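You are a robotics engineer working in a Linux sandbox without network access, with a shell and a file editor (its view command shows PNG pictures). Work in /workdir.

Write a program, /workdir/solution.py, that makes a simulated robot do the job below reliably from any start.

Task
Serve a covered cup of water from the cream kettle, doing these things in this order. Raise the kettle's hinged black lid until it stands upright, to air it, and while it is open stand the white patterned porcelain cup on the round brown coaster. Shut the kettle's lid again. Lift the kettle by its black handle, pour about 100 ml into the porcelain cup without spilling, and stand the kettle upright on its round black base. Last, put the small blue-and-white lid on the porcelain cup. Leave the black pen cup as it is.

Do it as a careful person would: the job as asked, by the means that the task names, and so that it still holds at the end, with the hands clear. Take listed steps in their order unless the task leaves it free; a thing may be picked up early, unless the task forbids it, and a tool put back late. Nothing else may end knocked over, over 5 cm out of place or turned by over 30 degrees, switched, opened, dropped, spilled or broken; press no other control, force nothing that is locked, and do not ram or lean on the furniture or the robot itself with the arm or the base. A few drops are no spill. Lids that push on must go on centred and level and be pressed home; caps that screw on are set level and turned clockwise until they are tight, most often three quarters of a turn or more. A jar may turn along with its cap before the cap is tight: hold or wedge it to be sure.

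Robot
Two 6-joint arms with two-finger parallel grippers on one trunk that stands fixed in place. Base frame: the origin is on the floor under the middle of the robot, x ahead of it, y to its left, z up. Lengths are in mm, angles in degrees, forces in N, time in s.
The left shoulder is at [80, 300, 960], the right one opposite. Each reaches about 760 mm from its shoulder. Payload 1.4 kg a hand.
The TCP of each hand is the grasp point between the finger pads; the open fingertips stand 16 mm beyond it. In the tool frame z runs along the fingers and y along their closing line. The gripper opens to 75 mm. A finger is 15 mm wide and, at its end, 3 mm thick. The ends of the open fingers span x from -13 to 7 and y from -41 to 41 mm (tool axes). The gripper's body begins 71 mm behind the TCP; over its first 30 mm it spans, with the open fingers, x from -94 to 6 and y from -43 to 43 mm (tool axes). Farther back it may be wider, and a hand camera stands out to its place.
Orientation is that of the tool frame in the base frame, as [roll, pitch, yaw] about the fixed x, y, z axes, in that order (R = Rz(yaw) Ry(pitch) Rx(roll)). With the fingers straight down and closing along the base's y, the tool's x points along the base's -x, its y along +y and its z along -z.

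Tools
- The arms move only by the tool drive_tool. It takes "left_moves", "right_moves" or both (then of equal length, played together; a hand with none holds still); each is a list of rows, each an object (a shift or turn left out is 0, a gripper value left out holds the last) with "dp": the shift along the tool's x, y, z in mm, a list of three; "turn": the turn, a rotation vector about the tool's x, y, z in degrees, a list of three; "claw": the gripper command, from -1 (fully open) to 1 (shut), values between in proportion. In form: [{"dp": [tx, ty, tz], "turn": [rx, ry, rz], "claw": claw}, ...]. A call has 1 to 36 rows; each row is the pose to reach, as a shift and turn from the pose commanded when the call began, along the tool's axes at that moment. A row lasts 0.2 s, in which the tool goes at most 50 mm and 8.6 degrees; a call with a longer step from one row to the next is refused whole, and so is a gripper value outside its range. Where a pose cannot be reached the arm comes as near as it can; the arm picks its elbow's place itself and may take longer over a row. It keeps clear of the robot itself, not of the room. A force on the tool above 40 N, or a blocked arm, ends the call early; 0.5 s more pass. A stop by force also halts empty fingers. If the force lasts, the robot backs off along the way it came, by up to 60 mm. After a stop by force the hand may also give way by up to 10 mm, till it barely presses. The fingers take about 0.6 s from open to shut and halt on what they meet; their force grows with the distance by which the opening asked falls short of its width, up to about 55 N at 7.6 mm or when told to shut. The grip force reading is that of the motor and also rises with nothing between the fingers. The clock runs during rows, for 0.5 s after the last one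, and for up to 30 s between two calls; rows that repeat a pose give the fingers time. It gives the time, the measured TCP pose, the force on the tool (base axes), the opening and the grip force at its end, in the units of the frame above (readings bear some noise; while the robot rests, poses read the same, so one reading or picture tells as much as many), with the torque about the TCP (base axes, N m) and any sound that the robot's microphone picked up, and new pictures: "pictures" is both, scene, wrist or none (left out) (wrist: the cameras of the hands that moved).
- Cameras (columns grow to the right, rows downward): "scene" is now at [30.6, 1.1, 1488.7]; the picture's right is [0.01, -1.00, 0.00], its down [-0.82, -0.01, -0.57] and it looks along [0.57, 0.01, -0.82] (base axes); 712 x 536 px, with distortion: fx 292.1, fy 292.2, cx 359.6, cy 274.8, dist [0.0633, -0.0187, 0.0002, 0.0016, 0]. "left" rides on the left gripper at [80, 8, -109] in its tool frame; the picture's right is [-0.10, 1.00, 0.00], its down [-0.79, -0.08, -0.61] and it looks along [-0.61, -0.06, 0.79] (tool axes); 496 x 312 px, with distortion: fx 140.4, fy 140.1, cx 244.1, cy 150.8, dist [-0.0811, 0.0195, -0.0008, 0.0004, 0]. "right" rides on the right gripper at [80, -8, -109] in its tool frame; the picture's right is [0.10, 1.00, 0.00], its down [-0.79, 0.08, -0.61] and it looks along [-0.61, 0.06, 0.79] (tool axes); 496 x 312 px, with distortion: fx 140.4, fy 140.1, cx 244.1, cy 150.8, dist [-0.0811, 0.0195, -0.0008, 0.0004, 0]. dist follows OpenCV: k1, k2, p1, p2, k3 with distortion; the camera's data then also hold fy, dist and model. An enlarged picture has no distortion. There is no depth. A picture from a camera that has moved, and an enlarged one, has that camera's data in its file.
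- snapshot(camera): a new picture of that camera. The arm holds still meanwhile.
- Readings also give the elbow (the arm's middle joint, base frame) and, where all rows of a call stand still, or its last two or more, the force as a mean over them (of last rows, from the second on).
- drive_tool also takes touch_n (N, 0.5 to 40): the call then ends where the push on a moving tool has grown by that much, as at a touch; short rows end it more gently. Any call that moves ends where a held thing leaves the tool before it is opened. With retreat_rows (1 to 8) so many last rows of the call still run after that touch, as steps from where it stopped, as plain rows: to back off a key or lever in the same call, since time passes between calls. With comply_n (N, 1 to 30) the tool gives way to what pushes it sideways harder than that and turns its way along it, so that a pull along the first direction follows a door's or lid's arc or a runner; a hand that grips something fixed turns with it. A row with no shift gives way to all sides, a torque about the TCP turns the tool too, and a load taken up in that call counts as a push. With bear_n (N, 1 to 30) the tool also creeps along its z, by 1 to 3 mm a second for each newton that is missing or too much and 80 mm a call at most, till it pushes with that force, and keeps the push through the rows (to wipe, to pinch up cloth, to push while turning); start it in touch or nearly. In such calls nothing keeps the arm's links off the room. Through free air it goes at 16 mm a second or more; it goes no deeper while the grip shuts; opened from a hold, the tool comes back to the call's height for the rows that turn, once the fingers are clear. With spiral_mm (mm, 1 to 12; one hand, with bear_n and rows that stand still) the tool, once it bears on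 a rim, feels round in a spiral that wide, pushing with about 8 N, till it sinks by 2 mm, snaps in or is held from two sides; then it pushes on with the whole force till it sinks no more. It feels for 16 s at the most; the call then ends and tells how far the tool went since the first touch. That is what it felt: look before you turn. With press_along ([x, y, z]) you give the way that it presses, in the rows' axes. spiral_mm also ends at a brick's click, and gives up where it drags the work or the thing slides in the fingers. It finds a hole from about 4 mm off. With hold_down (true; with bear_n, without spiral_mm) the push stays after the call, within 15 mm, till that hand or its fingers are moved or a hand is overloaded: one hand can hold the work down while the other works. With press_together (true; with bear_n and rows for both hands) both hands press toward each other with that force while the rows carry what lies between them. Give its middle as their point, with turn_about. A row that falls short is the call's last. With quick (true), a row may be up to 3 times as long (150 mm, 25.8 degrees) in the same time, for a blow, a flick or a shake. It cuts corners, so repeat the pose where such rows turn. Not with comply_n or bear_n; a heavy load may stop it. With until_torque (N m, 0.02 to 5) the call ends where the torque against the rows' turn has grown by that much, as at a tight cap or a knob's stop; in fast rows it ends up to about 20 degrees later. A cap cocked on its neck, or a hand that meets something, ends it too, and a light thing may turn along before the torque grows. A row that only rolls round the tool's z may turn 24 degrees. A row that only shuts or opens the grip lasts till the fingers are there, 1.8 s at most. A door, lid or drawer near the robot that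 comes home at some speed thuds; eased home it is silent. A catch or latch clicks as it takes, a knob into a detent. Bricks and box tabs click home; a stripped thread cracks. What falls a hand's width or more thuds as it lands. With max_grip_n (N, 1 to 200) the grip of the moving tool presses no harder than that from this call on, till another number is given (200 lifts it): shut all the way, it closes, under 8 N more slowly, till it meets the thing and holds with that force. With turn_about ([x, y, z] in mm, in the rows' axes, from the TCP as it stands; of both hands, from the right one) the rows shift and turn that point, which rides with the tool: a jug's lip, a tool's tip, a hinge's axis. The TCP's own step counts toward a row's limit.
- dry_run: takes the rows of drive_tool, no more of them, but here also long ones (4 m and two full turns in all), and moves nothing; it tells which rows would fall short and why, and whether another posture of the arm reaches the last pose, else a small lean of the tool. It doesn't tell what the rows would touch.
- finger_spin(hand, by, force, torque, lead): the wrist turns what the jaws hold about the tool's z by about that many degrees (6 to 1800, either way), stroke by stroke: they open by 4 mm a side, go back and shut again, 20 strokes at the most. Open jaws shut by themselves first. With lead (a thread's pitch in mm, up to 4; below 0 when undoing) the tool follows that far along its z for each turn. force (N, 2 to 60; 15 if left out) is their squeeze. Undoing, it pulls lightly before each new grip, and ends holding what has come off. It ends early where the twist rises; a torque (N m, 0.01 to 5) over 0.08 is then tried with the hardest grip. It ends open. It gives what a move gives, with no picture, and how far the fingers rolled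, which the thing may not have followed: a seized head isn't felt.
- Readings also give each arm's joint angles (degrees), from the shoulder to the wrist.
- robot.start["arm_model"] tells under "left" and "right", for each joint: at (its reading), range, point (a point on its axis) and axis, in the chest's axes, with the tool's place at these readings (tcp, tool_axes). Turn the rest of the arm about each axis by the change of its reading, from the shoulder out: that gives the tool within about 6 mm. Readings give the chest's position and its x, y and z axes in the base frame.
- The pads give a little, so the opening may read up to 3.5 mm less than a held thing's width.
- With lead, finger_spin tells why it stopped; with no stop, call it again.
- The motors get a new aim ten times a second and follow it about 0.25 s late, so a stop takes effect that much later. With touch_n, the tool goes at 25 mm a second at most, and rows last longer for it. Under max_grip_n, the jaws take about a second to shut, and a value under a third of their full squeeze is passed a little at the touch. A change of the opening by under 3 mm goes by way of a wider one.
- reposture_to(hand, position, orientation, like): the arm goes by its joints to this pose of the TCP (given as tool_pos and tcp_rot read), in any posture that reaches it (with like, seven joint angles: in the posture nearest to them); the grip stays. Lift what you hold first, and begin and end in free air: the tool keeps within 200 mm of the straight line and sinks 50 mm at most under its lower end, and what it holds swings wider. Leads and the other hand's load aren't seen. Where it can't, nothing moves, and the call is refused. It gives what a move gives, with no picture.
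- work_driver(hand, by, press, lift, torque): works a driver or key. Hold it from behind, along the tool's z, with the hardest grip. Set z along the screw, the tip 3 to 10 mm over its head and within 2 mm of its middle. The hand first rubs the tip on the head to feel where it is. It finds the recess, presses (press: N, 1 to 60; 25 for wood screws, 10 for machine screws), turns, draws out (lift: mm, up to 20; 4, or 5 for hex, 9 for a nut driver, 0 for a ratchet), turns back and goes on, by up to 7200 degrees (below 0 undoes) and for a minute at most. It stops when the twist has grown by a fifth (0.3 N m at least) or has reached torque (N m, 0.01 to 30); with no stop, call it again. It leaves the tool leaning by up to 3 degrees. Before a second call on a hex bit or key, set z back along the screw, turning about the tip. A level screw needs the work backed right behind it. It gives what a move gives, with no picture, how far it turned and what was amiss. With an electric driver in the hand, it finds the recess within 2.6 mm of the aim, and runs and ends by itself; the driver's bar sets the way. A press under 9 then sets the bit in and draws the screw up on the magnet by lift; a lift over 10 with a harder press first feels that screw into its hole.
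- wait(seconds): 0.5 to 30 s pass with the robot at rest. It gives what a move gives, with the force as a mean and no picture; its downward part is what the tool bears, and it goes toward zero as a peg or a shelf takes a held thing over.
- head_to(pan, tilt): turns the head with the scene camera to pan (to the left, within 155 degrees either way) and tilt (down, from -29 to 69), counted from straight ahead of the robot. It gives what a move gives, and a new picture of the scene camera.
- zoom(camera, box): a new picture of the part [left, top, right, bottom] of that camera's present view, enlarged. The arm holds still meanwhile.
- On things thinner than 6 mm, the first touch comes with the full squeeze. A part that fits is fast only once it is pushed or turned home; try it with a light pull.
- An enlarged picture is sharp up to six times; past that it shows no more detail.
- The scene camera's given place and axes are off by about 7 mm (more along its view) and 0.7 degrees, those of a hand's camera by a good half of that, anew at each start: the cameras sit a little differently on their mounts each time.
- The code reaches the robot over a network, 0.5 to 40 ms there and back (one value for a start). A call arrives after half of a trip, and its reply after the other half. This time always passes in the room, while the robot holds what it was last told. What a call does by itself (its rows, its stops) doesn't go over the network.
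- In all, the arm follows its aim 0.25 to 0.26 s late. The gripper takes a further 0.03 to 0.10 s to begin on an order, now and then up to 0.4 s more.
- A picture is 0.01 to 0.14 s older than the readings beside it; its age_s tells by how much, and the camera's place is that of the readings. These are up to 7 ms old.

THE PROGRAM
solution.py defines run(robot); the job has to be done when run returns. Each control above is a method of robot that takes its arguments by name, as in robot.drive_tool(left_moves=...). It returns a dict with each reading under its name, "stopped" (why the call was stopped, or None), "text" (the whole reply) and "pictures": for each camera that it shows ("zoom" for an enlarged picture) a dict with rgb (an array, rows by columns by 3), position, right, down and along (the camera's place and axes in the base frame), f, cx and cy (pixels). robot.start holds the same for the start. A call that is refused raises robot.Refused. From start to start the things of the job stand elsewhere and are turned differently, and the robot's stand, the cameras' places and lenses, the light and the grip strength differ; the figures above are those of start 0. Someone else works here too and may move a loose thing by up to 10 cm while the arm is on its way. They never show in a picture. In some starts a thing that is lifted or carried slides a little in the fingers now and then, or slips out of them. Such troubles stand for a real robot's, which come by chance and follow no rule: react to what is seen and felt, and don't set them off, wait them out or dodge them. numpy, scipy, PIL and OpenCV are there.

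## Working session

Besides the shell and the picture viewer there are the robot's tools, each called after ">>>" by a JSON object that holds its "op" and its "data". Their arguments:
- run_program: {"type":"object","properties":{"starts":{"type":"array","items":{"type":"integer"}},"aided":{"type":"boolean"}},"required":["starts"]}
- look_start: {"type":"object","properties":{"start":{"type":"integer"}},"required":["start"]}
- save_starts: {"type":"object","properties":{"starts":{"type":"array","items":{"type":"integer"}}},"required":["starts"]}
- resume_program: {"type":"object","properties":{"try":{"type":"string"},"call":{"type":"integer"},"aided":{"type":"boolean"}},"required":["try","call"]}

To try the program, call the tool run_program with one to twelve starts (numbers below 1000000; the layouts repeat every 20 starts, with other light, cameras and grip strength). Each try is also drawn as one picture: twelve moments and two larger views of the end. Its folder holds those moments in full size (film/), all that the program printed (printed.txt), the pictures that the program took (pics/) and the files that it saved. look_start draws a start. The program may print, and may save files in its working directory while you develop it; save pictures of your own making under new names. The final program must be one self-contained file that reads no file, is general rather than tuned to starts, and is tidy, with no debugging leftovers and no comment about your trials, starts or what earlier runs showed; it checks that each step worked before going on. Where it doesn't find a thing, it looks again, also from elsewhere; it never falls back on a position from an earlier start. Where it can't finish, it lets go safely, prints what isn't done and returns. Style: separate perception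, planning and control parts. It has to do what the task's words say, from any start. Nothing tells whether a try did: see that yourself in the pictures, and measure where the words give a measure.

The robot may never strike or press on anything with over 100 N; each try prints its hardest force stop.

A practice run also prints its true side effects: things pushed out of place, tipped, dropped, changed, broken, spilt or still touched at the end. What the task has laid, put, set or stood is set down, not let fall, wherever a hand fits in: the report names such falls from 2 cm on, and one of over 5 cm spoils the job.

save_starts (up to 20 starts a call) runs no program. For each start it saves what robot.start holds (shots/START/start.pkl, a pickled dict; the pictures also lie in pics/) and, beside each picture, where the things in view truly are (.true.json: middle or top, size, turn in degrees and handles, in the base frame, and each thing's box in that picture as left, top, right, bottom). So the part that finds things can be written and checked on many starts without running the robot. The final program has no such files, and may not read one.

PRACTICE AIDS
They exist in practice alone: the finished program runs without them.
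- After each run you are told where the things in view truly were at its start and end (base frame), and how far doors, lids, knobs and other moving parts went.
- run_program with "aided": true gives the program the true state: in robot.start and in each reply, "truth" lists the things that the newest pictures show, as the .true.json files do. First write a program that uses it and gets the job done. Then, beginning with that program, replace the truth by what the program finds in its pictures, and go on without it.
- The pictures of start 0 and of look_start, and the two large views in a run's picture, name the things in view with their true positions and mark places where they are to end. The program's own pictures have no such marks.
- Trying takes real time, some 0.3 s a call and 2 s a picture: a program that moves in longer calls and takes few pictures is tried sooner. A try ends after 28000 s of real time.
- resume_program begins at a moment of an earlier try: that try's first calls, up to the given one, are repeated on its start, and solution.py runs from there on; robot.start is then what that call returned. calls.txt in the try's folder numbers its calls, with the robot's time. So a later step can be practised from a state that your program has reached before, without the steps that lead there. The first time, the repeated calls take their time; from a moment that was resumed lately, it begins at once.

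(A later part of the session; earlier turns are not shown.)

```bash
cd /workdir && cat src/c3_eyes.py src/d_planning.py
```

```text
# ======================================================================================
# Perception, third part: what the job asks of the cameras
# ======================================================================================

SURE = {"kettle": 0.5, "cup": 0.6, "cup lid": 0.65, "coaster": 0.65, "base": 0.45, "pen cup": 0.5}  # least scores
FIXED = 0.01  # a spread that leaves no freedom
DESK_CORNERS = np.array(list(product((420, 950), (-520, 520), [DESK])))


def hull(name, pose, lid_angle=0.0):
    """Points that enclose a thing."""
    posts = POSTS[name] + (OPEN_LID_POSTS if name == "kettle" and lid_angle > 10 else [])
    return pose.at(np.vstack([ring(radius, z, 8) + (x, y, 0) for x, y, radius, top in posts for z in (0, top)]))


def spread_of(name, shift, turn):
    return (shift, shift, shift, turn, turn, turn if name == "kettle" else FIXED)


def desk_spread(name, camera):
    rise, lean = (10, 0.7) if camera == "scene" else (25, 3)
    return (25, 25, rise, lean, lean, 10 if name == "kettle" else FIXED)


def is_sure(name, fit, strictness=1.0):
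    """Whether a fit is good enough; the less of the thing shows, the better that has to fit."""
    return fit.share > 0.15 and fit.score > strictness * (SURE[name] + 0.8 * max(0, 0.45 - fit.share))


class Eyes:
    """The head's camera gives the scene. A hand's camera gives things as that hand's readings would have them."""

    def __init__(self, link):
        self.link = link
        self.pictures = dict(link.reading["pictures"])
        self.starts = {side: link.hand(side) for side in SIDES}
        self.shifts = {camera: np.zeros(3) for camera in self.pictures}  # the errors found in their places

    def turn_head(self, pan, tilt):
        self.pictures["scene"] = self.link.call("head_to", pan=pan, tilt=tilt)["pictures"]["scene"]

    def look(self, camera, points, border):
        """An enlarged view of these points, with a border in mm."""
        plain, shift = View(self.pictures[camera]), self.shifts[camera]
        seen = np.vstack([points + sign * border * axis for axis in np.eye(3) for sign in (1, -1)])
        if camera != "scene":
            hand = self.link.hand(camera)
            seen, shift = (self.starts[camera] @ hand.inverse()).at(seen), hand.R @ shift
        pixels = plain.project(seen)
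        low = np.clip(pixels.min(0), 0, plain.size - 30)
        box = [int(value) for value in (*low, *np.clip(pixels.max(0), low + 30, plain.size))]
        view = View(self.link.call("zoom", camera=camera, box=box)["pictures"]["zoom"], shift)
        view.blockers = np.vstack([self.robot_balls(side, camera) for side in SIDES])
        return view

    def robot_balls(self, side, camera):
        hand = self.link.hand(side)
        fingers = placed(hand, finger_balls(self.link.width(side)))
        return np.vstack([fingers, placed(hand, PALM[2:4]) if side == camera else arm_balls(side, hand)])

    @staticmethod
    def block(view, things, but):
        view.blockers = np.vstack([view.blockers] + [placed(pose, BALLS[name]) for name, pose in things.items()
                                                     if name in BALLS and name != but])
        return view

    def calibrate(self, side):
        """Find how a hand's camera sits on its mount, from the fingers in its picture."""
        hand, width = self.link.hand(side), self.link.width(side)
        view = self.look(side, hand.at(finger_balls(width)[:8, :3]), 16)
        view.blockers = view.blockers[:0]
        fit = lock_on(view, lambda eye: fingers_outline(eye, width), hand, 9, (4, 4, 4, FIXED, FIXED, FIXED))
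        if fit.score > 0.4:
            self.shifts[side] = self.shifts[side] - hand.inverse().at(fit.pose.p)
        return fit.score > 0.4

    # ---- the scene

    def confirm(self, name, guess, scene, camera):
        """The scene with this thing as the camera sees it near the guess, or None if it isn't there."""
        view = self.block(self.look(camera, hull(name, guess, LID_OPEN), 30), scene.things, name)
        spread = desk_spread(name, camera)
        fit = lock_on(view, shape_of(name, scene.lid_angle), guess, 21, spread)
        if name == "kettle":
            scene = scene._replace(lid_angle=best_lid_angle(view, fit.pose))
            fit = refine(view, shape_of(name, scene.lid_angle), fit.pose, guess, spread, (4, 2.5, 2))
        return scene.having(name, fit.pose.upright()) if is_sure(name, fit) else None

    def search(self, name, scene, camera="scene"):
        """The scene with this thing wherever the camera sees it on the desk, or None."""
        view = self.block(self.look(camera, DESK_CORNERS, 60), scene.things, name)
        guesses = [best_bearing(view, place) if name == "kettle" else Pose(place) for place in scan_desk(view, name, 5)]
        fits = [refine(view, shape_of(name, scene.lid_angle), guess, guess, desk_spread(name, camera), (8, 5, 4, 3))
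                for guess in guesses]
        for fit in sorted(fits, key=lambda fit: -fit.score)[:3]:
            found = fit.score > 0.4 and self.confirm(name, fit.pose.upright(), scene, camera)
            if found:
                return found
        return None

    def screened(self, name, scene):
        """Whether the arms or the other things hide this thing's place from the head."""
        view = View(self.pictures["scene"], self.shifts["scene"])
        view.blockers = np.vstack([self.robot_balls(side, "scene") for side in SIDES])
        outline = shape_of(name)(scene.things[name].inverse().at(view.eye)).placed(scene.things[name])
        return self.block(view, scene.things, name).shows(outline.points).mean() < 0.4

    def find(self, name, scene):
        """The scene brought up to date for this thing, which is left out if it is gone from sight."""
        if name not in scene.things:
            return self.search(name, scene) or scene
        return (self.confirm(name, scene.things[name], scene, "scene") or self.search(name, scene)
                or (scene if self.screened(name, scene) else scene.without(name)))

    def survey(self, scene):
        for name in SURE:
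            scene = self.find(name, scene)
        return scene

    def first_survey(self):
        """What the head finds, with its height corrected so that the things stand on the desk."""
        self.turn_head(0, 48)
        scene = self.survey(Scene({}, 0.0, np.array(self.pictures["scene"]["position"], float)))
        error = np.median([pose.p[2] - DESK for pose in scene.things.values()] or [0]) * UP
        self.shifts["scene"] = self.shifts["scene"] - error
        return scene.shifted(-error)

    # ---- what the hands' cameras see

    def search_aside(self, side, name, scene):
        """Like search, with a hand's camera. The kettle, where it is known, ties that view to the head's."""
        found = self.search(name, scene, side)
        if found is None:
            return scene
        pose = found.things[name]
        if "kettle" in scene.things:
            with suppress(Trouble):
                kettle = scene.things["kettle"]
                pose = kettle @ self.close_up(side, "kettle", kettle, 60, scene.lid_angle).inverse() @ pose
        return found.having(name, Pose(np.append(pose.p[:2], DESK), pose.upright().R))

    def close_up(self, side, name, guess, leeway, lid_angle=0.0, others=None):
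        """A standing thing, as a hand's camera sees it near the guess."""
        view = self.block(self.look(side, hull(name, guess, lid_angle), leeway), others or {}, name)
        fit = lock_on(view, shape_of(name, lid_angle), guess, leeway, spread_of(name, leeway, 3))
        if not is_sure(name, fit, 0.85):
            raise Trouble(f"the {side} hand's camera does not find the {name}")
        return fit.pose

    def grip(self, side, name, grip):
        """The hand's pose in the frame of the small thing that it holds."""
        hand = self.link.hand(side)
        guesses = [hand @ other.inverse() for other in slipped_grips(name, grip)]
        fit = track(self.look(side, hull(name, guesses[0]), 30), name, guesses, 6)
        if not is_sure(name, fit, 0.8):
            raise Trouble(f"the {name} is not seen in the hand")
        return fit.pose.inverse() @ hand

    def follow(self, name, guesses, scene):
        """A held thing as the head sees it, or None where too little of it shows. The likeliest guess comes first."""
        view = self.block(self.look("scene", hull(name, guesses[0]), 60), scene.things, name)
        fit = track(view, name, guesses, 18)
        return fit.pose if is_sure(name, fit) else None

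    def water(self, camera, scene):
        """How much water (ml) the cup holds."""
        guess, leeway = scene.things["cup"], 9 if camera == "scene" else 39
        view = self.block(self.look(camera, hull("cup", guess), leeway), scene.things, "cup")
        fit = lock_on(view, shape_of("cup"), guess, leeway, spread_of("cup", leeway, 1 if camera == "scene" else 3))
        if not is_sure("cup", fit, 0.85):
            raise Trouble("the cup is not seen where the water is to go")
        view.blockers = view.blockers[:0]
        return volume_at(water_level(view, fit.pose))


def track(view, name, guesses, leeway):
    """Fit a thing at the first guess; unless that fits well, try the others that match best."""
    shape, spread = shape_of(name), spread_of(name, leeway, 6)
    fits = [lock_on(view, shape, guesses[0], leeway, spread)]
    if not is_sure(name, fits[0], 1.2):
        shifts = np.array(list(product((-6, 0, 6), repeat=2))) @ view.axes[:2]
        scores = [match(view, in_sight(view, shape, pose), shifts, 4).max() for pose in guesses]
        fits += [lock_on(view, shape, guesses[k], leeway, spread) for k in np.argsort(scores)[-5:]]
    return max(fits, key=lambda fit: fit.score)


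def slipped_grips(name, grip):
    """The grip, then where else the hand may be on a thing that has slid in its fingers."""
    if name != "kettle":
        return [grip] + [grip.turned(rot(grip.R[:, 1], turn), grip.p).backed(back)
                         for turn, back in product(range(-40, 41, 10), (0, 6))]
    shifts = [np.array([x, grip.p[1], z]) - grip.p for x, z in [(-78, 178)] + HANDLE[1:6]]
    return [grip] + [grip.turned(rot(Y, nod) @ rot(UP, swing), grip.p).shifted(shift)
                     for shift, nod, swing in product(shifts, range(-70, 51, 10), (-12, 0, 12))]


# ======================================================================================
# Planning
# ======================================================================================

PARKED = {side: Pose(np.array([240.0, 390.0 * chain.sign, 1030.0]), tool_axes(20 * chain.sign, 70))
          for side, chain in CHAINS.items()}
LOOKOUTS = {side: Pose(np.array([500.0, 340.0 * chain.sign, 1100.0]), tool_axes(-40 * chain.sign, 45))
            for side, chain in CHAINS.items()}
TRUNK = (0, 0, 130, 2000)


class Room:
    """What one arm has to keep clear of."""

    def __init__(self, scene, side, target=None, held=None):
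        self.side, self.chain = side, CHAINS[side]
        other = PARKED[other_side(side)].p
        posts = [(TRUNK, None), ((other[0] - 20, other[1], 100, 2000), None)]
        for name, pose in scene.things.items():
            raised = OPEN_LID_POSTS if name == "kettle" and scene.lid_angle > 10 else []
            for x, y, radius, height in POSTS[name] + raised if name != held else []:
                centre = pose.at([x, y, height])
                posts.append(((centre[0], centre[1], radius, centre[2]), name))
        self.posts = np.array([post for post, _ in posts], float)
        self.others = self.posts[[name is None or name != target for _, name in posts]]

    @staticmethod
    def gap(shape, posts):
        across = apart(shape[:, None], posts[None]) - posts[:, 2]
        above = shape[:, 2:3] - posts[:, 3]
        gaps = np.where((across > 0) & (above > 0), np.hypot(across, above), np.maximum(across, above))
        return (gaps - shape[:, 3:]).min(initial=np.inf)

    def margin(self, hand, load=None):
        """The least room (mm) to the arm's limits and to the things around; load is in the tool frame."""
        reach = self.chain.room(hand)
        if reach < 0:
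            return reach - 100
        body = arm_balls(self.side, hand)
        tips = placed(hand, FINGERS if load is None else np.vstack([FINGERS, load]))
        return min(3 + reach / 1.5, (body[:, 2] - body[:, 3]).min() - DESK,
                   self.gap(body[body[:, 0] > 170], self.posts), self.gap(tips, self.others))

    def least(self, hands, load=None):
        least = np.inf
        for hand in hands:
            least = min(least, self.margin(hand, load))
            if least < 0:
                break
        return least


def merit(option):
    """Of an option (margin, cost, plan): room counts up to 30 mm, and the cost is taken off."""
    return min(option[0], 30) - option[1]


def best(options, what):
    options = [option for option in options if option[0] > 3]
    if not options:
        raise Trouble(f"there is no way to {what}")
    return max(options, key=merit)[2]


def free_way(room, start, end):
    """A way for the empty hand, even in the joints, with a high stop if need be."""
    def through(stops):
        way = []
        for a, b in zip(stops, stops[1:]):
            qa, qb = room.chain.joints(a), room.chain.joints(b)
            count = int(max(a.gap(b)[0] / 30, abs(qb - qa).max() / 5)) + 1
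            way += [room.chain.pose(qa + (qb - qa) * (i + 1) / count) for i in range(count)]
        return way

    def raised(pose, rise, pull):
        return pose.shifted(rise * UP - pull * flat(bearing_of(pose.p - room.chain.root)))

    wanted = min(30, room.margin(start), room.margin(end)) - 3
    found = []
    for rise, pull in sorted(product((0, 60, 130, 200), (0, 70, 140)), key=sum):
        high = [raised(start, rise, pull), raised(end, rise, pull)]
        for stops in [high[:1], high[1:], high] if rise + pull else [[]]:
            if all(room.chain.room(stop) > 0 for stop in stops):
                way = through([start] + stops + [end])
                found.append((room.least(way), way))
                if found[-1][0] >= wanted:
                    return way
    return max(found, key=lambda option: option[0])[1]


def carry_way(room, name, start, end, hand_for, heights):
    """Poses of a held thing from start to end: upright, as low as may be, and round what is in the way."""
    load = placed(hand_for(start).inverse() @ start, BALLS[name])
    across = flat(bearing_of(end.p - start.p) + 90)
    swerves, options = (0, 40, -40, 80, -80, 130, -130, 200, -200), []
    for cost, height, first, second in sorted((h / 4 + (abs(a) + abs(b) + abs(a - b)) / 80, h, a, b)
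                                              for h, a, b in product(heights, swerves, swerves)):
        if any(option[0] > 3 and merit(option) > 30 - cost for option in options):
            break
        a, b = (pose.shifted((max(DESK + height, start.p[2], end.p[2]) - pose.p[2]) * UP) for pose in (start, end))
        stops = [start, a, a.towards(b, 0.25).shifted(first * across), a.towards(b, 0.75).shifted(second * across), b, end]
        options.append((room.least(map(hand_for, subdivide(stops[1:-1], 30, 10)), load), cost, stops))
    return best(options, f"carry the {name}")


class Grasp(NamedTuple):
    side: str
    grip: Pose  # the hand in the thing's frame
    approach: np.ndarray  # from there to where the hand waits, in the hand's frame
    target: str

    def at(self, thing):
        return thing @ self.grip

    def before(self, thing):
        return self.at(thing) @ Pose(self.approach)


def within_reach(grasp, planned, seen):
    """The hand at the grasp on the thing as it is seen; turned as seen too, as far as the arm allows."""
    aligned = grasp.at(seen)
    plain = Pose(aligned.p, grasp.at(planned).R)
    hands = [aligned.towards(plain, part) for part in (0, 0.5, 1)]
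    hands += [plain.turned(rot(unit(np.cross(plain.R[:, 2], UP)), rise), plain.p) for rise in (3, 6)]
    return max(hands, key=lambda hand: min(CHAINS[grasp.side].room(hand), 8))


def plan_knob(scene):
    """Take the knob of the kettle's lid from the side, so that the hand mostly rolls with the lid."""
    kettle, options = scene.things["kettle"], []
    for side, hand, slant, pitch in product(SIDES, (1, -1), range(-30, 31, 5), (2, 6, 15)):
        room = Room(scene._replace(lid_angle=0), side, "kettle")
        grip = Pose(KNOB + (pitch / 5 - 3) * UP, tool_axes(-hand * (90 - slant), pitch)).backed(4)
        grasp = Grasp(side, grip, 15 * grip.R[2] - 60 * UP, "kettle lid")
        lids = [lid_pose(kettle, angle) for angle in (0, 30, 60, LID_OPEN + 3)]
        margin = room.least([grasp.at(lid) for lid in lids] + [grasp.before(lid) for lid in lids[::3]])
        cost = abs(slant) / 5 + pitch / 5 + max(strain(side, grasp.at(lid)) for lid in lids[::3])
        options.append((margin, cost, grasp))
    return best(options, "reach the kettle's lid")


def strain(side, hand):
    """A cost for a bent wrist and a long reach."""
    joints, room = CHAINS[side].solve(hand)
    return abs(joints[4]) / 20 + apart(hand.p, CHAINS[side].root) / 200 + max(0, 25 - room)


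def plan_transfer(scene, name, goal, grips, approach):
    """A grasp on a round thing and its pose at the goal, which may be turned about the upright."""
    thing, options = Pose(scene.things[name].p), []
    for side in SIDES:
        pick, place = Room(scene, side, name), Room(scene, side, scene.under(goal, name), name)
        root = CHAINS[side].root
        for grip, cost in grips:
            def choose(room, point):
                choices = []
                for turn in range(-45, 46, 15):
                    R = rot(UP, bearing_of(point - root) + turn)
                    hand = Pose(point, R) @ grip
                    margin = room.least([hand, hand @ Pose(approach(grip)), hand.shifted(45 * UP)])
                    choices.append((min(margin, 30) - abs(turn) / 10, margin, R))
                return max(choices, key=lambda choice: choice[0])
            first, last = choose(pick, thing.p), choose(place, goal)
            grasp = Grasp(side, Pose(np.zeros(3), first[2]) @ grip, approach(grip), name)
            margin = min(first[1], last[1])
            cost += min(margin, 30) - min(first[0], last[0]) + strain(side, grasp.at(thing))
            options.append((margin, cost, (grasp, Pose(goal, last[2] @ first[2].T))))
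    return best(options, f"move the {name}")


def plan_cup(scene):
    """Pinch the cup's wall at its rim, since the cup is wider than the gripper opens."""
    grips = []
    for pitch, hand in product((25, 30, 35, 42, 50, 60), (1, -1)):
        depth = min(6, pitch / 2 - 12)
        point = np.array([0, hand * (CUP_RADIUS + CUP_BORE) / 2, CUP_HEIGHT - depth])
        grips.append((Pose(point, tool_axes(0, pitch)), (60 - pitch) / 3))
    return plan_transfer(scene, "cup", scene.seat("cup"), grips, lambda grip: 35 * grip.R[2] - 35 * UP)


def plan_cup_lid(scene):
    """Take the cup's lid by its knob with the fingertips."""
    grips = []
    for pitch in (35, 45, 55, 68):
        R = tool_axes(0, pitch)
        grips.append((Pose((CUP_LID_HEIGHT - 2) * UP - R @ [-1, 0, 9], R), (68 - pitch) / 4))
    return plan_transfer(scene, "cup lid", scene.seat("cup lid"), grips, lambda grip: 15 * grip.R[2] - 30 * UP)


def pouring(cup, bearing, tilt):
    """The kettle's pose at a tilt: the lip nears the cup as the foot swings up behind."""
    R = rot(UP, bearing) @ rot(Y, tilt)
    lip = cup.p - np.interp(tilt, (0, 30, 60, 72), (75, 62, 26, 16)) * flat(bearing)
    lip[2] = max(cup.p[2] + CUP_HEIGHT + 26, DESK + 52 + LIP[2] * cos(tilt))
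    return Pose(lip - R @ LIP, R)


def pourer_balls(side, hand, kettle):
    return np.vstack([arm_balls(side, hand), placed(hand, FINGERS), placed(kettle, BALLS["kettle"])])


def view_into_cup(eye, cup, shape):
    """How much of the cup's far wall is seen past these balls, from 0 to 1."""
    wall = cup.p + CUP_BORE * flat(bearing_of(cup.p - eye) + np.arange(-50, 51, 10)) + 45 * UP
    return 1 - hidden(eye, wall, shape + (0, 0, 0, 6)).mean()


def pour_options(scene, side, hand_for):
    room, cup = Room(scene, side, "cup", "kettle"), scene.things["cup"]
    for bearing in range(-180, 180, 10):
        poses = [pouring(cup, bearing, tilt) for tilt in (84, 0, 15, 30, 45, 60, 94)]
        hands = [hand_for(pose) for pose in poses]
        margin = room.least(hands, placed(hands[0].inverse() @ poses[0], BALLS["kettle"]))
        if margin > 3:
            blind = max(0, 0.7 - view_into_cup(scene.eye, cup, pourer_balls(side, hands[0], poses[0])))
            yield margin, 25 * blind + 2 * strain(side, hands[0]), bearing


def stand_options(scene, side, hand_for, spot):
    room = Room(scene, side, scene.under(spot, "kettle"), "kettle")
    for bearing in range(-180, 180, 10):
        kettle = Pose(spot, rot(UP, bearing))
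        hand = hand_for(kettle)
        margin = min(room.least([hand, hand.shifted(45 * UP)], placed(hand.inverse() @ kettle, BALLS["kettle"])),
                     room.margin(hand.backed(85)))
        yield margin, strain(side, hand) - min(room.chain.room(hand), 70) / 10, kettle


def plan_watch(scene, side, pourer):
    """A pose from which the free hand's camera looks into the cup; pourer lists the other's balls at each tilt."""
    room, cup, others, options = Room(scene, side), scene.things["cup"], np.vstack(pourer), []
    axes = np.array([tool_axes(bearing_of(cup.p - room.chain.root) + turn, pitch, roll) for turn, pitch, roll
                     in product(range(-60, 61, 20), range(10, 80, 15), range(-100, 101, 20))])
    for bearing, slope, distance in product(range(0, 360, 10), (48, 54), (230, 280, 340)):
        sight = -cos(slope) * flat(bearing) - sin(slope) * UP
        eye = cup.p + CUP_HEIGHT * UP - distance * sight
        view = view_into_cup(eye, cup, pourer[0])
        x, y, z = (sight @ axes).T
        for R in axes[(view > 0.7) & (-0.35 * z < x) & (x < -0.05 * z) & (abs(y) < z)]:
            hand = Pose(eye - R @ camera_mount(side), R)
            margin = room.margin(hand)
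            if margin > 0:
                shape = np.vstack([arm_balls(side, hand), placed(hand, FINGERS)])
                gap = (norm(shape[:, None, :3] - others[:, :3], axis=2) - shape[:, 3:] - others[:, 3]).min()
                options.append((min(margin, gap - 30), distance / 30 + 8 * abs(sight @ R[:, 1]) - 20 * view, hand))
    return best(options, "watch the cup")


def plan_pour(scene, side, hand_for):
    """The bearing to pour along, and where the free hand is to watch from (None if the head sees enough)."""
    cup, free = scene.things["cup"], other_side(side)
    for margin, _, bearing in sorted(pour_options(scene, side, hand_for), key=merit, reverse=True):
        poses = [pouring(cup, bearing, tilt) for tilt in (84, 60, 30, 0)]
        pourer = [pourer_balls(side, hand_for(pose), pose) for pose in poses]
        if view_into_cup(scene.eye, cup, pourer[0]) > 0.6:
            return bearing, None
        with suppress(Trouble):
            return bearing, plan_watch(scene.having("kettle", poses[-1]), free, pourer)
    raise Trouble("there is no way to pour")


def plan_handle(scene, pour):
    """Take the handle's top bar from the side, one finger under it, so that nothing hangs on friction."""
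    kettle, options = scene.things["kettle"], []
    for side, hand, slant in product(SIDES, (1, -1), (2, 12)):
        grip = Pose(TOP_BAR, tool_axes(-hand * (90 - slant), 0, hand * 90)).backed(-7 + slant / 4)
        grasp = Grasp(side, grip, -85 * UP, "kettle")
        margin = Room(scene, side, "kettle").least([grasp.at(kettle), grasp.before(kettle)])
        if margin < 0:
            continue
        cost = slant / 2 + strain(side, grasp.at(kettle))
        later = [pour_options(scene, side, grasp.at)] if pour else []
        later += [stand_options(scene, side, grasp.at, scene.seat("kettle"))] if "base" in scene.things else []
        for choices in later:
            room, price, _ = max(choices, key=merit, default=(-1, 0, None))
            margin, cost = min(margin, room), cost + price
        options.append((margin, cost, grasp))
    return best(options, "handle the kettle")
```

```bash
cd /workdir && cat src/c1_outlines.py src/c2_fitting.py; cat dev/hook_exp.py
```

```text
# ======================================================================================
# Perception, first part: the outlines that the shapes show to a camera
# ======================================================================================

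PALE, DARK, TAN = range(3)


class Outline(NamedTuple):
    """Points on the edges of a shape, unit normals that point off it across the sight, and its tone there."""
    points: np.ndarray
    normals: np.ndarray
    tones: np.ndarray

    def only(self, chosen):
        return Outline(*(part[chosen] for part in self))

    def placed(self, pose):
        return Outline(pose.at(self.points), self.normals @ pose.R.T, self.tones)


def joined(*outlines):
    return Outline(*map(np.concatenate, zip(*outlines)))


def along(corners, lengths, spacing):
    """Pairs of neighbouring places at even spacing along a line."""
    marks = np.append(0, np.cumsum(lengths))
    count = int(marks[-1] / spacing) + 1
    places = (np.arange(count) + 0.5) * marks[-1] / count
    return [np.column_stack([np.interp(places + nudge, marks, c) for c in corners.T]) for nudge in (-0.2, 0.2)]


def edge(eye, behind, ahead, tone):
    """The edge that runs from behind to ahead with the shape on its left, as the eye sees it."""
    points = (behind + ahead) / 2
    return Outline(points, unit(np.cross(ahead - behind, eye - points)), np.full(len(points), tone))


def line(eye, corners, tone, spacing=5.0):
    corners = np.array(corners, float)
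    return edge(eye, *along(corners, norm(np.diff(corners, axis=0), axis=1), spacing), tone)


def lathe(eye, profile, tone, spacing=5.0):
    """The outline of a shape turned about z, from its (radius, height) going up. Open ends show their near arc."""
    profile = np.array(profile, float)
    (radius, height), (flare, rise) = profile[:-1].T, np.diff(profile, axis=0).T
    grazing = (radius + flare / np.maximum(rise, 1e-6) * (eye[2] - height)) / max(norm(eye[:2]), 1e-6)
    angles = np.concatenate([[0], np.repeat(np.degrees(np.arccos(np.clip(grazing, -1, 1))), 2), [0]])
    path = np.column_stack([np.repeat(profile, 2, axis=0), angles])
    steps = np.diff(path, axis=0)
    ends = along(path, norm(steps[:, :2], axis=1) + path[1:, 0] * np.radians(abs(steps[:, 2])), spacing)
    shown = (ends[0][:, 2] % 180 != 0) & (ends[1][:, 2] % 180 != 0)
    right, left = ([end[shown, :1] * flat(bearing_of(eye) + side * end[shown, 2]) + end[shown, 1:2] * UP
                    for end in ends] for side in (1, -1))
    return joined(edge(eye, *right, tone), edge(eye, *left[::-1], tone))


def tube(eye, corners, radius, tone):
    middle = line(eye, corners, tone)
    sight = eye - middle.points
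    toward = radius * sight / (sight ** 2).sum(1, keepdims=True)
    sides = [unit(side * middle.normals + toward) for side in (1, -1)]
    return joined(*(Outline(middle.points + radius * normals, normals, middle.tones) for normals in sides))


BODY = np.array([(78.4, 16.3), (78.4, 24), (76, 50), (70.5, 100), (64.1, 160), (59.2, 192.5)])
HANDLE = [(-66, 177.2), (-92, 179.7), (-102.4, 178.4), (-112.3, 173.2), (-119.4, 165), (-122.2, 152), (-127.1, 76),
          (-126, 63.8), (-119.2, 51.7), (-106.8, 44), (-80.3, 37)]
GAUGE = [(68, 33.7), (88, 33.7), (88, 144.7), (68, 144.7), (68, 33.7)]  # bearing and height on the body
PROFILES = {
    "kettle": (PALE, 9, BODY),
    "cup": (PALE, 4, [(0, 0), (27.3, 0), (34.2, 14), (37, 24), (CUP_RADIUS, CUP_HEIGHT), (0, CUP_HEIGHT)]),
    "cup lid": (PALE, 3, [(0, 1.5), (39.3, 1.5), (39.5, 5.4), (25, 16.8), (6, 22), (0, 22)]),
    "coaster": (TAN, 5, [(COASTER_RADIUS - 0.1, COASTER_HEIGHT - 0.1), (COASTER_RADIUS, COASTER_HEIGHT),
                         (0, COASTER_HEIGHT)]),
    "base": (DARK, 6, [(0, 0), (88, 0), (BASE_RADIUS, BASE_HEIGHT), (0, BASE_HEIGHT)]),
    "pen cup": (DARK, 6, [(0, 6), (33, 6), (PEN_CUP_RADIUS, PEN_CUP_HEIGHT), (0, PEN_CUP_HEIGHT)]),
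}
FINGER_EDGE = np.array([(6, 15.6, -32), (6, 9.8, -20), (6, 4.7, 0), (6, 2.7, 13.7), (6, 0, 13.7),
                        (-5.8, 0, 13.7), (-23.8, 0, -10), (-35, 0, -28)])


def fingers_outline(eye, width):
    finger = FINGER_EDGE + width / 2 * Y
    return joined(line(eye, finger, DARK, 2.5), line(eye, finger[::-1] * (1, -1, 1), DARK, 2.5))


def finger_balls(width):
    """The fingers, closely filled, to tell what they hide."""
    filling = ((1, 1.5, 10, 5), (0, 3, -1, 6), (-2, 5, -14, 9), (-5, 8, -30, 13), (-8, 12, -52, 20),
               (-12, 1, 2, 4), (-20, 3, -12, 6), (-30, 6, -30, 9))
    return np.array([(x, side * (y + width / 2), z, radius) for x, y, z, radius in filling for side in (1, -1)])


def body_radius(height):
    return np.interp(height, BODY[:, 1], BODY[:, 0])


def unhidden(eye, outline):
    """Without the points that the kettle's body hides."""
    ray = outline.points + np.array([3, 8, 16, 28, 45, 70, 100])[:, None, None] * unit(eye - outline.points)
    inside = (norm(ray[..., :2], axis=2) < body_radius(ray[..., 2]) - 1.5) & (abs(ray[..., 2] - 100) < 99)
    return outline.only(~inside.any(0))


def lid_outline(eye, angle):
    """The kettle's lid and its knob, in the kettle's frame."""
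    frame = lid_pose(Pose(np.zeros(3)), angle)
    local = frame.inverse().at(eye)
    plate = lathe(local, [(0, 196), (58.4, 196), (58.4, 201), (51.4, 203.5), (0, 205.5)], DARK)
    head = lathe(local - KNOB, [(0, -5.2), (7.3, -5.2), (11.3, -2.2), (11.3, 2.2), (7.3, 5.2), (0, 5.2)], DARK, 2.5)
    return unhidden(eye, joined(plate.only(plate.points[:, 0] < 36), head.placed(Pose(KNOB))).placed(frame))


def kettle_outline(eye, lid_angle):
    body, foot = lathe(eye, BODY, PALE), lathe(eye, [(0, 0), (76.2, 0), BODY[0]], DARK)
    spout = (body.points[:, 0] > 42) & (body.points[:, 2] > 160)
    gauge = line(eye, [body_radius(z) * flat(bearing) + z * UP for bearing, z in GAUGE], DARK)
    handle = tube(eye, [(x, 0, z) for x, z in HANDLE], 11, DARK)
    return joined(body.only(~spout), foot.only(foot.points[:, 2] < 15), unhidden(eye, joined(gauge, handle)),
                  lid_outline(eye, lid_angle))


def mouth_outline(eye):
    """The cup's rim, which is lit more brightly than the walls beside it."""
    inner = line(eye, ring(CUP_BORE, CUP_HEIGHT, 40)[np.arange(40, -1, -1) % 40], PALE, 4)
    outer = line(eye, CUP_RADIUS * flat(bearing_of(eye) + np.arange(-60, 61, 10)) + CUP_HEIGHT * UP, PALE, 4)
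    rim = joined(inner, outer)
    return rim.only(unit(eye - rim.points)[:, 2] > 0.2)


def round_outline(eye, name):
    tone, spacing, profile = PROFILES[name]
    return lathe(eye, profile, tone, spacing)


def shape_of(name, lid_angle=0.0):
    """A function that gives a thing's outline in its own frame, for an eye given in that frame."""
    if name == "kettle":
        return lambda eye: kettle_outline(eye, lid_angle)
    if name == "cup":
        return lambda eye: joined(round_outline(eye, name), mouth_outline(eye))
    return lambda eye: round_outline(eye, name)


# ======================================================================================
# Perception, second part: fitting outlines to pictures
# ======================================================================================

class View:
    """A picture with its camera, and the balls that stand in the way of its sight."""

    def __init__(self, picture, shift=0.0):
        self.rgb = np.asarray(picture["rgb"], np.float32)
        self.eye = np.array(picture["position"], float) + shift
        self.axes = np.array([picture[key] for key in ("right", "down", "along")], float)
        self.focal = np.array([picture["f"], picture.get("fy", picture["f"])], float)
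        self.centre = np.array([picture["cx"], picture["cy"]], float)
        self.radial = picture.get("dist", (0, 0))[:2]
        self.size, self.blockers, self.blurs = np.array(self.rgb.shape[1::-1]), np.zeros((0, 4)), {}

    def project(self, points):
        local = (points - self.eye) @ self.axes.T
        plane = local[..., :2] / np.maximum(local[..., 2:], 1)
        square = np.minimum((plane ** 2).sum(-1, keepdims=True), 5)
        return self.centre + self.focal * plane * (1 + square * (self.radial[0] + square * self.radial[1]))

    def frames(self, points):
        pixels = self.project(points)
        return ((pixels > 1) & (pixels < self.size - 2)).all(-1)

    def shows(self, points):
        return self.frames(points) & ~hidden(self.eye, points, self.blockers)

    def grain(self, point):
        """The size of a pixel at this point."""
        return max((point - self.eye) @ self.axes[2], 1) / self.focal[0]

    def blurred(self, pixels):
        level = round(2 * np.log2(np.clip(pixels, 0.5, 16)))
        if level not in self.blurs:
            self.blurs[level] = cv2.GaussianBlur(self.rgb, (0, 0), 2 ** (level / 2))
        return self.blurs[level]

    def colours(self, image, points):
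        """Of a two-dimensional array of points."""
        return cv2.remap(image, self.project(points).astype(np.float32), None, cv2.INTER_LINEAR,
                         borderMode=cv2.BORDER_REPLICATE)


def ramp(value, zero, one):
    return np.clip((value - zero) / (one - zero), 0, 1)


def edge_strength(inner, outer, tones):
    """From 0 to 1: how well a pair of colours fits an edge with a tone on its inner side. Tones go by column."""
    red, green, blue = np.moveaxis(inner + 8, -1, 0)
    change = np.log((inner + 20) / (outer + 20))
    rise = change[..., 2]
    fall = np.log((outer.max(-1) + 20) / (inner.max(-1) + 20))
    pale = ramp(blue / red, 0.4, 0.6) * ramp(blue, 35, 70) * np.maximum(rise, norm(change, axis=-1) / 5)
    dark = ramp(inner.max(-1), 130, 80) * fall
    tan = ramp(abs(green / red - 0.64), 0.22, 0.12) * ramp(red, 70, 110) * 2.5 * norm(change, axis=-1)
    strength = np.maximum(np.choose(tones, (pale, dark, tan)), 0)
    return strength / (strength + 0.25)


def match(view, outline, shifts, reach):
    """How well the outline matches at each of these shifts, judged by the colours within reach of it."""
    if len(outline.points) < 8:
        return np.zeros(len(shifts))
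    grain = view.grain(outline.points[0])
    image, offsets = view.blurred(reach / grain / 2), max(reach, 1.2 * grain) * outline.normals
    inner, outer = (view.colours(image, shifts[:, None] + outline.points + side * offsets) for side in (-1, 1))
    return edge_strength(inner, outer, outline.tones).mean(1)


def find_edges(view, outline, reach):
    """How far along its normal each point's edge lies, and how strong that is."""
    grain = view.grain(outline.points.mean(0))
    step = max(reach / 12, 0.6 * grain)
    count = int(reach / step) + 4
    offsets = step * np.arange(-count, count + 1)
    colours = view.colours(view.blurred(step / grain), outline.points + offsets[:, None, None] * outline.normals)
    offsets = offsets[2:-2, None]
    strength = edge_strength(colours[:-4], colours[4:], outline.tones)
    steep = norm(colours[1:-3] - colours[3:-1], axis=-1)
    peak = (steep[1:-1] >= steep[:-2]) & (steep[1:-1] > steep[2:])
    worth = peak * strength[1:-1] * np.exp(-0.5 * (offsets[1:-1] / max(reach, 2 * step)) ** 2)
    row, column = worth.argmax(0) + 1, np.arange(len(outline.points))
    before, here, after = (steep[row + k, column] for k in (-1, 0, 1))
    part = np.clip(0.5 * (after - before) / np.maximum(2 * here - before - after, 1e-6), -0.5, 0.5)
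    return offsets[row, 0] + part * step, strength[row, column] * peak[row - 1, column]


class Fit(NamedTuple):
    score: float  # the share of the outline in sight that lies on an edge of the picture
    pose: Pose
    share: float  # of the whole outline that is in sight


def in_sight(view, shape, pose):
    outline = shape(pose.inverse().at(view.eye)).placed(pose)
    return outline.only(view.shows(outline.points))


def refine(view, shape, pose, prior, spread, reaches):
    """Pull a pose on to the picture's edges. It is expected within spread (3 shifts, 3 turns) of the prior."""
    stiffness = np.diag(1 / np.square(np.multiply(spread, [1, 1, 1] + [np.pi / 180] * 3)))
    for reach in reaches:
        outline = in_sight(view, shape, pose)
        if len(outline.points) < 12:
            return Fit(0.0, pose, 0.0)
        found, strength = find_edges(view, outline, reach)
        centre = outline.points.mean(0)
        slopes = np.hstack([outline.normals, np.cross(outline.points - centre, outline.normals)])
        back = np.append(prior.at(pose.inverse().at(centre)) - centre, np.radians(turn_of(prior.R @ pose.R.T)))
        noise, step = max(0.5, 0.5 * view.grain(centre)), np.zeros(6)
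        for width in np.geomspace(reach, max(reach / 4, noise), 4):
            weights = strength / (1 + ((found - slopes @ step) / width) ** 2) ** 2 / (3 * width) ** 2
            step = np.linalg.solve(slopes.T * weights @ slopes + stiffness, slopes.T @ (weights * found) + stiffness @ back)
        pose = pose.turned(matrix(np.degrees(step[3:])), centre).shifted(step[:3])
    near = np.exp(-0.5 * ((found - slopes @ step) / (2 * noise)) ** 2)
    return Fit((near * ramp(strength, 0.1, 0.5)).mean(), pose, len(near) / len(shape(pose.inverse().at(view.eye)).points))


def peaks(scores, places, count, distance):
    """The indices of the best places that lie well apart."""
    chosen, scores = [], scores.copy()
    for _ in range(count):
        chosen.append(scores.argmax())
        scores[norm(places - places[chosen[-1]], axis=1) < distance] = -1
    return chosen


def lock_on(view, shape, guess, leeway, spread):
    """The best fit of a shape that lies up to leeway across the sight from where it is guessed."""
    outline = in_sight(view, shape, guess)
    if len(outline.points) < 12:
        return Fit(0.0, guess, 0.0)
    sight = unit(outline.points.mean(0) - view.eye)
    across = unit(np.cross(sight, view.axes[1]))
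    marks = np.linspace(-leeway, leeway, 2 * int(leeway / 3) + 1)
    shifts = np.array(list(product(marks, marks))) @ [across, np.cross(sight, across)]
    if spread[2] < spread[0] / 3:
        shifts -= shifts[:, 2:] * sight / sight[2]
    scores = match(view, outline, shifts, 3.5)
    fits = [refine(view, shape, guess.shifted(shifts[k]), guess, spread, (10, 6, 4, 2.5, 2))
            for k in peaks(scores, shifts, 3, 9)]
    return max(fits, key=lambda fit: fit.score)


def scan_desk(view, name, count):
    """The places on the desk where a thing's outline matches best."""
    marks = np.arange(-50, 50, 5.0)
    shifts = np.array(list(product(marks, marks, [0])))
    places, scores = [], []
    for x, y in product(range(330, 950, 100), range(-650, 651, 100)):
        cell = np.array([x, y, DESK])
        outline = round_outline(view.eye - cell, name).placed(Pose(cell))
        if view.frames(cell):
            places.append(cell + shifts)
            scores.append(match(view, outline, shifts, 4))
    places, scores = np.vstack(places), np.concatenate(scores)
    return places[peaks(scores, places, count, 30)]


def best_bearing(view, place):
    """The pose of the kettle at this place, by where its handle shows."""
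    poses = [Pose(place, rot(UP, bearing)) for bearing in range(0, 360, 6)]
    return max(poses, key=lambda pose: match(view, in_sight(view, shape_of("kettle"), pose), np.zeros((1, 3)), 4)[0])


def best_lid_angle(view, kettle):
    def score(angle):
        outline = in_sight(view, lambda eye: lid_outline(eye, angle), kettle)
        return match(view, outline, np.zeros((1, 3)), 1.5)[0]
    return float(max(range(0, 87), key=score))


def water_level(view, cup):
    """The height in the cup at which its far wall turns darker and bluer; 0 where no water shows."""
    eye, heights = cup.inverse().at(view.eye), np.arange(CUP_HEIGHT - 4, 6, -0.25)
    wall = CUP_BORE * flat(bearing_of(-eye) + np.arange(-60, 61, 3)) + heights[:, None, None] * UP
    at_rim = wall + (eye - wall) * (CUP_HEIGHT - wall[..., 2:]) / (eye[2] - wall[..., 2:])
    shown = norm(at_rim[..., :2], axis=-1) < CUP_BORE - 1.5
    shown &= view.shows(cup.at(wall).reshape(-1, 3)).reshape(shown.shape)
    red, _, blue = np.moveaxis(np.log(view.colours(view.blurred(1.5), cup.at(wall)) + 10), -1, 0)
    dryness = red + 2 * (red - blue)
    falls = np.ma.array(dryness[:-16] - dryness[16:], mask=~(shown[:-16] & shown[16:]))
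    scores = np.where(falls.count(1) >= 8, np.ma.median(falls, 1).filled(0), 0)
    row = scores.argmax()
    if scores[row] < 0.25:
        return 0.0
    band = slice(max(row - 4, 0), row + 21)
    steepest = np.gradient(dryness, axis=0)[band].argmin(0)[~np.ma.getmaskarray(falls)[row]]
    return float(np.median(heights[band][steepest]))


def volume_at(level):
    """What the cup holds (ml) when filled to this height."""
    return float(np.interp(level, (8, 14, 24, 38, CUP_HEIGHT), (0, 16, 49, 97.5, 264)))



def run(robot):
    J=Job(robot); J.get_ready()
    V=[(-75,6.5,2),(-75,0,2),(-75,13,2),(-75,4,12),(-75,2,24),(-81,0,7),(-81,10,12),(-74,-4,7)]
    k=int(abs(robot.start['pictures']['scene']['f'])*10)%len(V); V=V[k:]+V[:k]
    for u,depth,slant in V[:6]:
        K=J.scene.things['kettle']; opts=[]
        for side,hand in product(SIDES,(1,-1)):
            grip=Pose(np.array([u,0,178.]),tool_axes(-hand*(90-slant),0,hand*90)).backed(-depth)
            g=Grasp(side,grip,-85*UP,'kettle'); cup=Pose(K.at([152,0,8]))
            opts.append((min(CHAINS[side].room(g.at(pouring(cup,bearing_of(K.R[:,0]),t))) for t in (0,40,72)),g))
        room,g=max(opts,key=lambda o:o[0])
        if room<8: print('skip',u,depth,slant); continue
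        try:
            J.pick_up(g,45); b=bearing_of(K.R[:,0])
            def tg(): return TRUTH['kettle'].inverse()@J.link.hand(g.side)
            J.convey([pouring(cup,b,0)]); J.observe(); g0=tg(); w0=J.hold.arm.width; h0=J.eyes.look(g.side,hull('kettle',J.hold.pose),0); cv2.imwrite('v_%d_%d_%d_a.png'%(-u,depth,slant),h0.rgb[:,:,::-1])
            J.convey([pouring(cup,b,t) for t in (30,60,74)]); J.observe(); g1=tg()
            for t in (73,74,73,74,73,74): J.convey([pouring(cup,b,t)],settle=False)
            J.observe(); g2=tg(); w2=J.hold.arm.width
            J.convey([pouring(cup,b,t) for t in (60,30,0)]); J.observe(); g3=tg(); h0=J.eyes.look(g.side,hull('kettle',J.hold.pose),0); cv2.imwrite('v_%d_%d_%d_b.png'%(-u,depth,slant),h0.rgb[:,:,::-1])
            open('res.txt','a').write(' '.join(map(str,[(u,depth,slant),g.side[0],*[turn_of(x.R@g0.R.T) for x in (g1,g2,g3)],g3.p-g0.p,w0,w2,J.hold.arm.width,J.link.reading[g.side+'_finger_force']]))+'\n')
        except Trouble as e:
            print(u,depth,slant,e)
            for c in ('scene',g.side): J.link.call('snapshot',camera=c)
            J.link.call('wait',seconds=2)
        J.put_back(); J.withdraw(); J.scene=J.eyes.find('kettle',J.scene)
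        if 'kettle' not in J.scene.things: return
```

```bash
cd /workdir && ls runs | tail -12; grep -n "^d0\|>>>" runs/030_start1/log.txt | cut -c1-200 | sed -n 8,40p
```

```text
027_start1
028_start1
029_start0
029_start12
029_start3
029_start7
030_start1
030_start12
030_start15
030_start3
030_start5
030_start6
12:d008 9.4 confirm pen cup scene 0.73/1.00 at [ 572.3 -432.6  782.4] err [7.3 2.4 2.4] 0.1s 
15:d009 27.4 confirm kettle scene 0.70/0.74 at [662.1  77.5 781. ] lid 0 err [2.1 7.6 1. ] [0.3 0.1 0.1] 0.3s 
16:d010 27.4 close_up left kettle 0.86/0.85 moved [-1.4 -6.6  1.1] [-2.3  0.1 -0.5] 0.2s 
21:d011 32.0 close_up left kettle 0.85/0.71 moved [-0.6  0.6  1. ] [-0.  -0.   0.2] 0.1s 
24:d012 34.3 close_up left kettle 0.79/0.59 moved [ 0.1 -0.1 -0.2] [ 0.  -0.2 -0. ] 0.1s 
41:d013 48.2 follow kettle 0.62/0.61 err [3.2 7.6 0.2] [0.3 0.  0.3] moved [-0.5  0.4 -6.2] [ 0.7 -0.8 -0.2] tilt 1.6  0.1s 
56:d014 58.5 follow kettle 0.61/0.57 err [2.8 8.4 0.1] [0.7 0.3 0.3] moved [-0.1 -1.1  1.5] [-0.1  0.1  0.2] tilt 0.3  0.2s 
64:d015 63.8 follow kettle 0.61/0.56 err [2.8 8.2 0.4] [0.6 0.2 0.4] moved [-0.4 -0.3 -0.4] [ 0.1 -0.   0.1] tilt 0.2  0.2s 
69:d016 67.0 follow kettle 0.62/0.40 err [-0.4  6.8  0.6] [ 0.3  0.9 -0.2] moved [-3.6 -1.2  1.2] [ 0.7 -0.  -0.3] tilt 15.6  2.0s 
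74:d017 72.0 follow kettle 0.66/0.32 err [ 4.7  7.  -2.9] [ 0.2  0.5 -0.3] moved [ 5.2  1.8 -3.9] [-0.1 -0.3  0. ] tilt 29.8  1.9s 
79:d018 77.0 follow kettle 0.72/0.54 err [ 3.6  6.6 -1.2] [ 0.   0.3 -0.4] moved [-1.5  0.9  1.2] [ 0.1 -0.1 -0.2] tilt 45.1  0.2s 
84:d019 80.2 follow kettle 0.79/0.56 err [ 2.1  7.3 -0.6] [ 0.2  0.5 -0.5] moved [-1.7  1.1  0.5] [ 0.1 -0.2  0.2] tilt 59.6  0.2s 
89:d020 83.4 follow kettle 0.89/0.60 err [ 3.1  7.3 -0.3] [ 0.3 -0.2 -0.4] moved [-0.1  2.6 -0.2] [-0.1 -0.2  0.1] tilt 73.6  0.2s 
90:d021 83.4 follow kettle 0.88/0.60 err [ 3.1  7.4 -0.3] [ 0.3 -0.2 -0.3] moved [-0.   0.1  0. ] [-0. -0.  0.] tilt 73.5  0.2s 
97:d022 88.3 follow kettle 0.89/0.61 err [ 3.  7. -0.] [ 0.3 -0.1 -0.4] moved [ 0.3 -1.   0.5] [-0.  0. -0.] tilt 74.3  0.2s 
102:d023 91.5 follow kettle 0.80/0.55 err [ 3.   6.8 -0.1] [ 0.  -0.2 -0.6] moved [0.6 1.  1.5] [ 0.1  0.2 -0.1] tilt 60.2  0.2s 
107:d024 94.7 follow kettle 0.73/0.52 err [ 4.2  6.9 -1.4] [ 0.2  0.1 -0.4] moved [ 1.7 -0.4 -1. ] [-0.2 -0.  -0.2] tilt 45.3  0.2s 
112:d025 98.0 follow kettle 0.65/0.32 err [ 5.2  7.2 -3.1] [ 0.2  0.4 -0.3] moved [ 1.9 -0.8 -2. ] [-0.   0.1  0.1] tilt 30.3  2.1s 
117:d026 103.1 follow kettle 0.62/0.41 err [ 2.1  7.7 -0.4] [0.4 0.5 0.5] moved [-3.1  0.1  2.1] [-0.1  0.   0.7] tilt 15.1  2.0s 
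122:d027 108.1 follow kettle 0.63/0.58 err [ 4.   7.3 -1. ] [ 0.3 -0.1  0.1] moved [ 1.5 -0.7 -1.4] [-0.4  0.2  0. ] tilt 0.0  0.2s 
135:d028 117.0 follow kettle 0.65/0.54 err [ 6.2  4.2 -6.5] [-0.6 -0.7 -1.1] moved [ 4.2 -7.7 -3.7] [-0.8  0.8 -1.6] tilt 0.0  0.2s 
136:d029 117.0 follow kettle 0.14/0.70 err [ 16.  -39.3  13.1] [-21.   -1.1  -2.1] moved [ 26.  -69.7  47.9] [-1.1 20.3 -0.5] tilt 0.0 IGNORED 2.3s 
137:>>> While putting the kettle back: the kettle is not seen in the hand.
138:d030 117.0 follow kettle 0.12/0.64 err [-10.8  24.2   0.1] [ 0.1 -2.8 12.7] moved [-0.8 -6.3 34.9] [-1.9 -1.  13.3] tilt 0.0 IGNORED 2.2s 
139:>>> While putting the kettle back: the kettle is not seen in the hand.
140:d031 117.0 follow kettle 0.12/0.64 err [-12.1  24.6  -0.6] [ 0.4 -2.3 12.8] moved [-1.9 -6.2 34.2] [-1.5 -1.  13.4] tilt 0.0 IGNORED 2.2s 
141:>>> While putting the kettle back: the kettle is not seen in the hand.
146:d032 134.0 confirm kettle scene 0.03/1.00 at [663.   98.5 783.1] NO err [135.  -60.  -76.3] [81.4 56.8 43.1] 0.4s 
```

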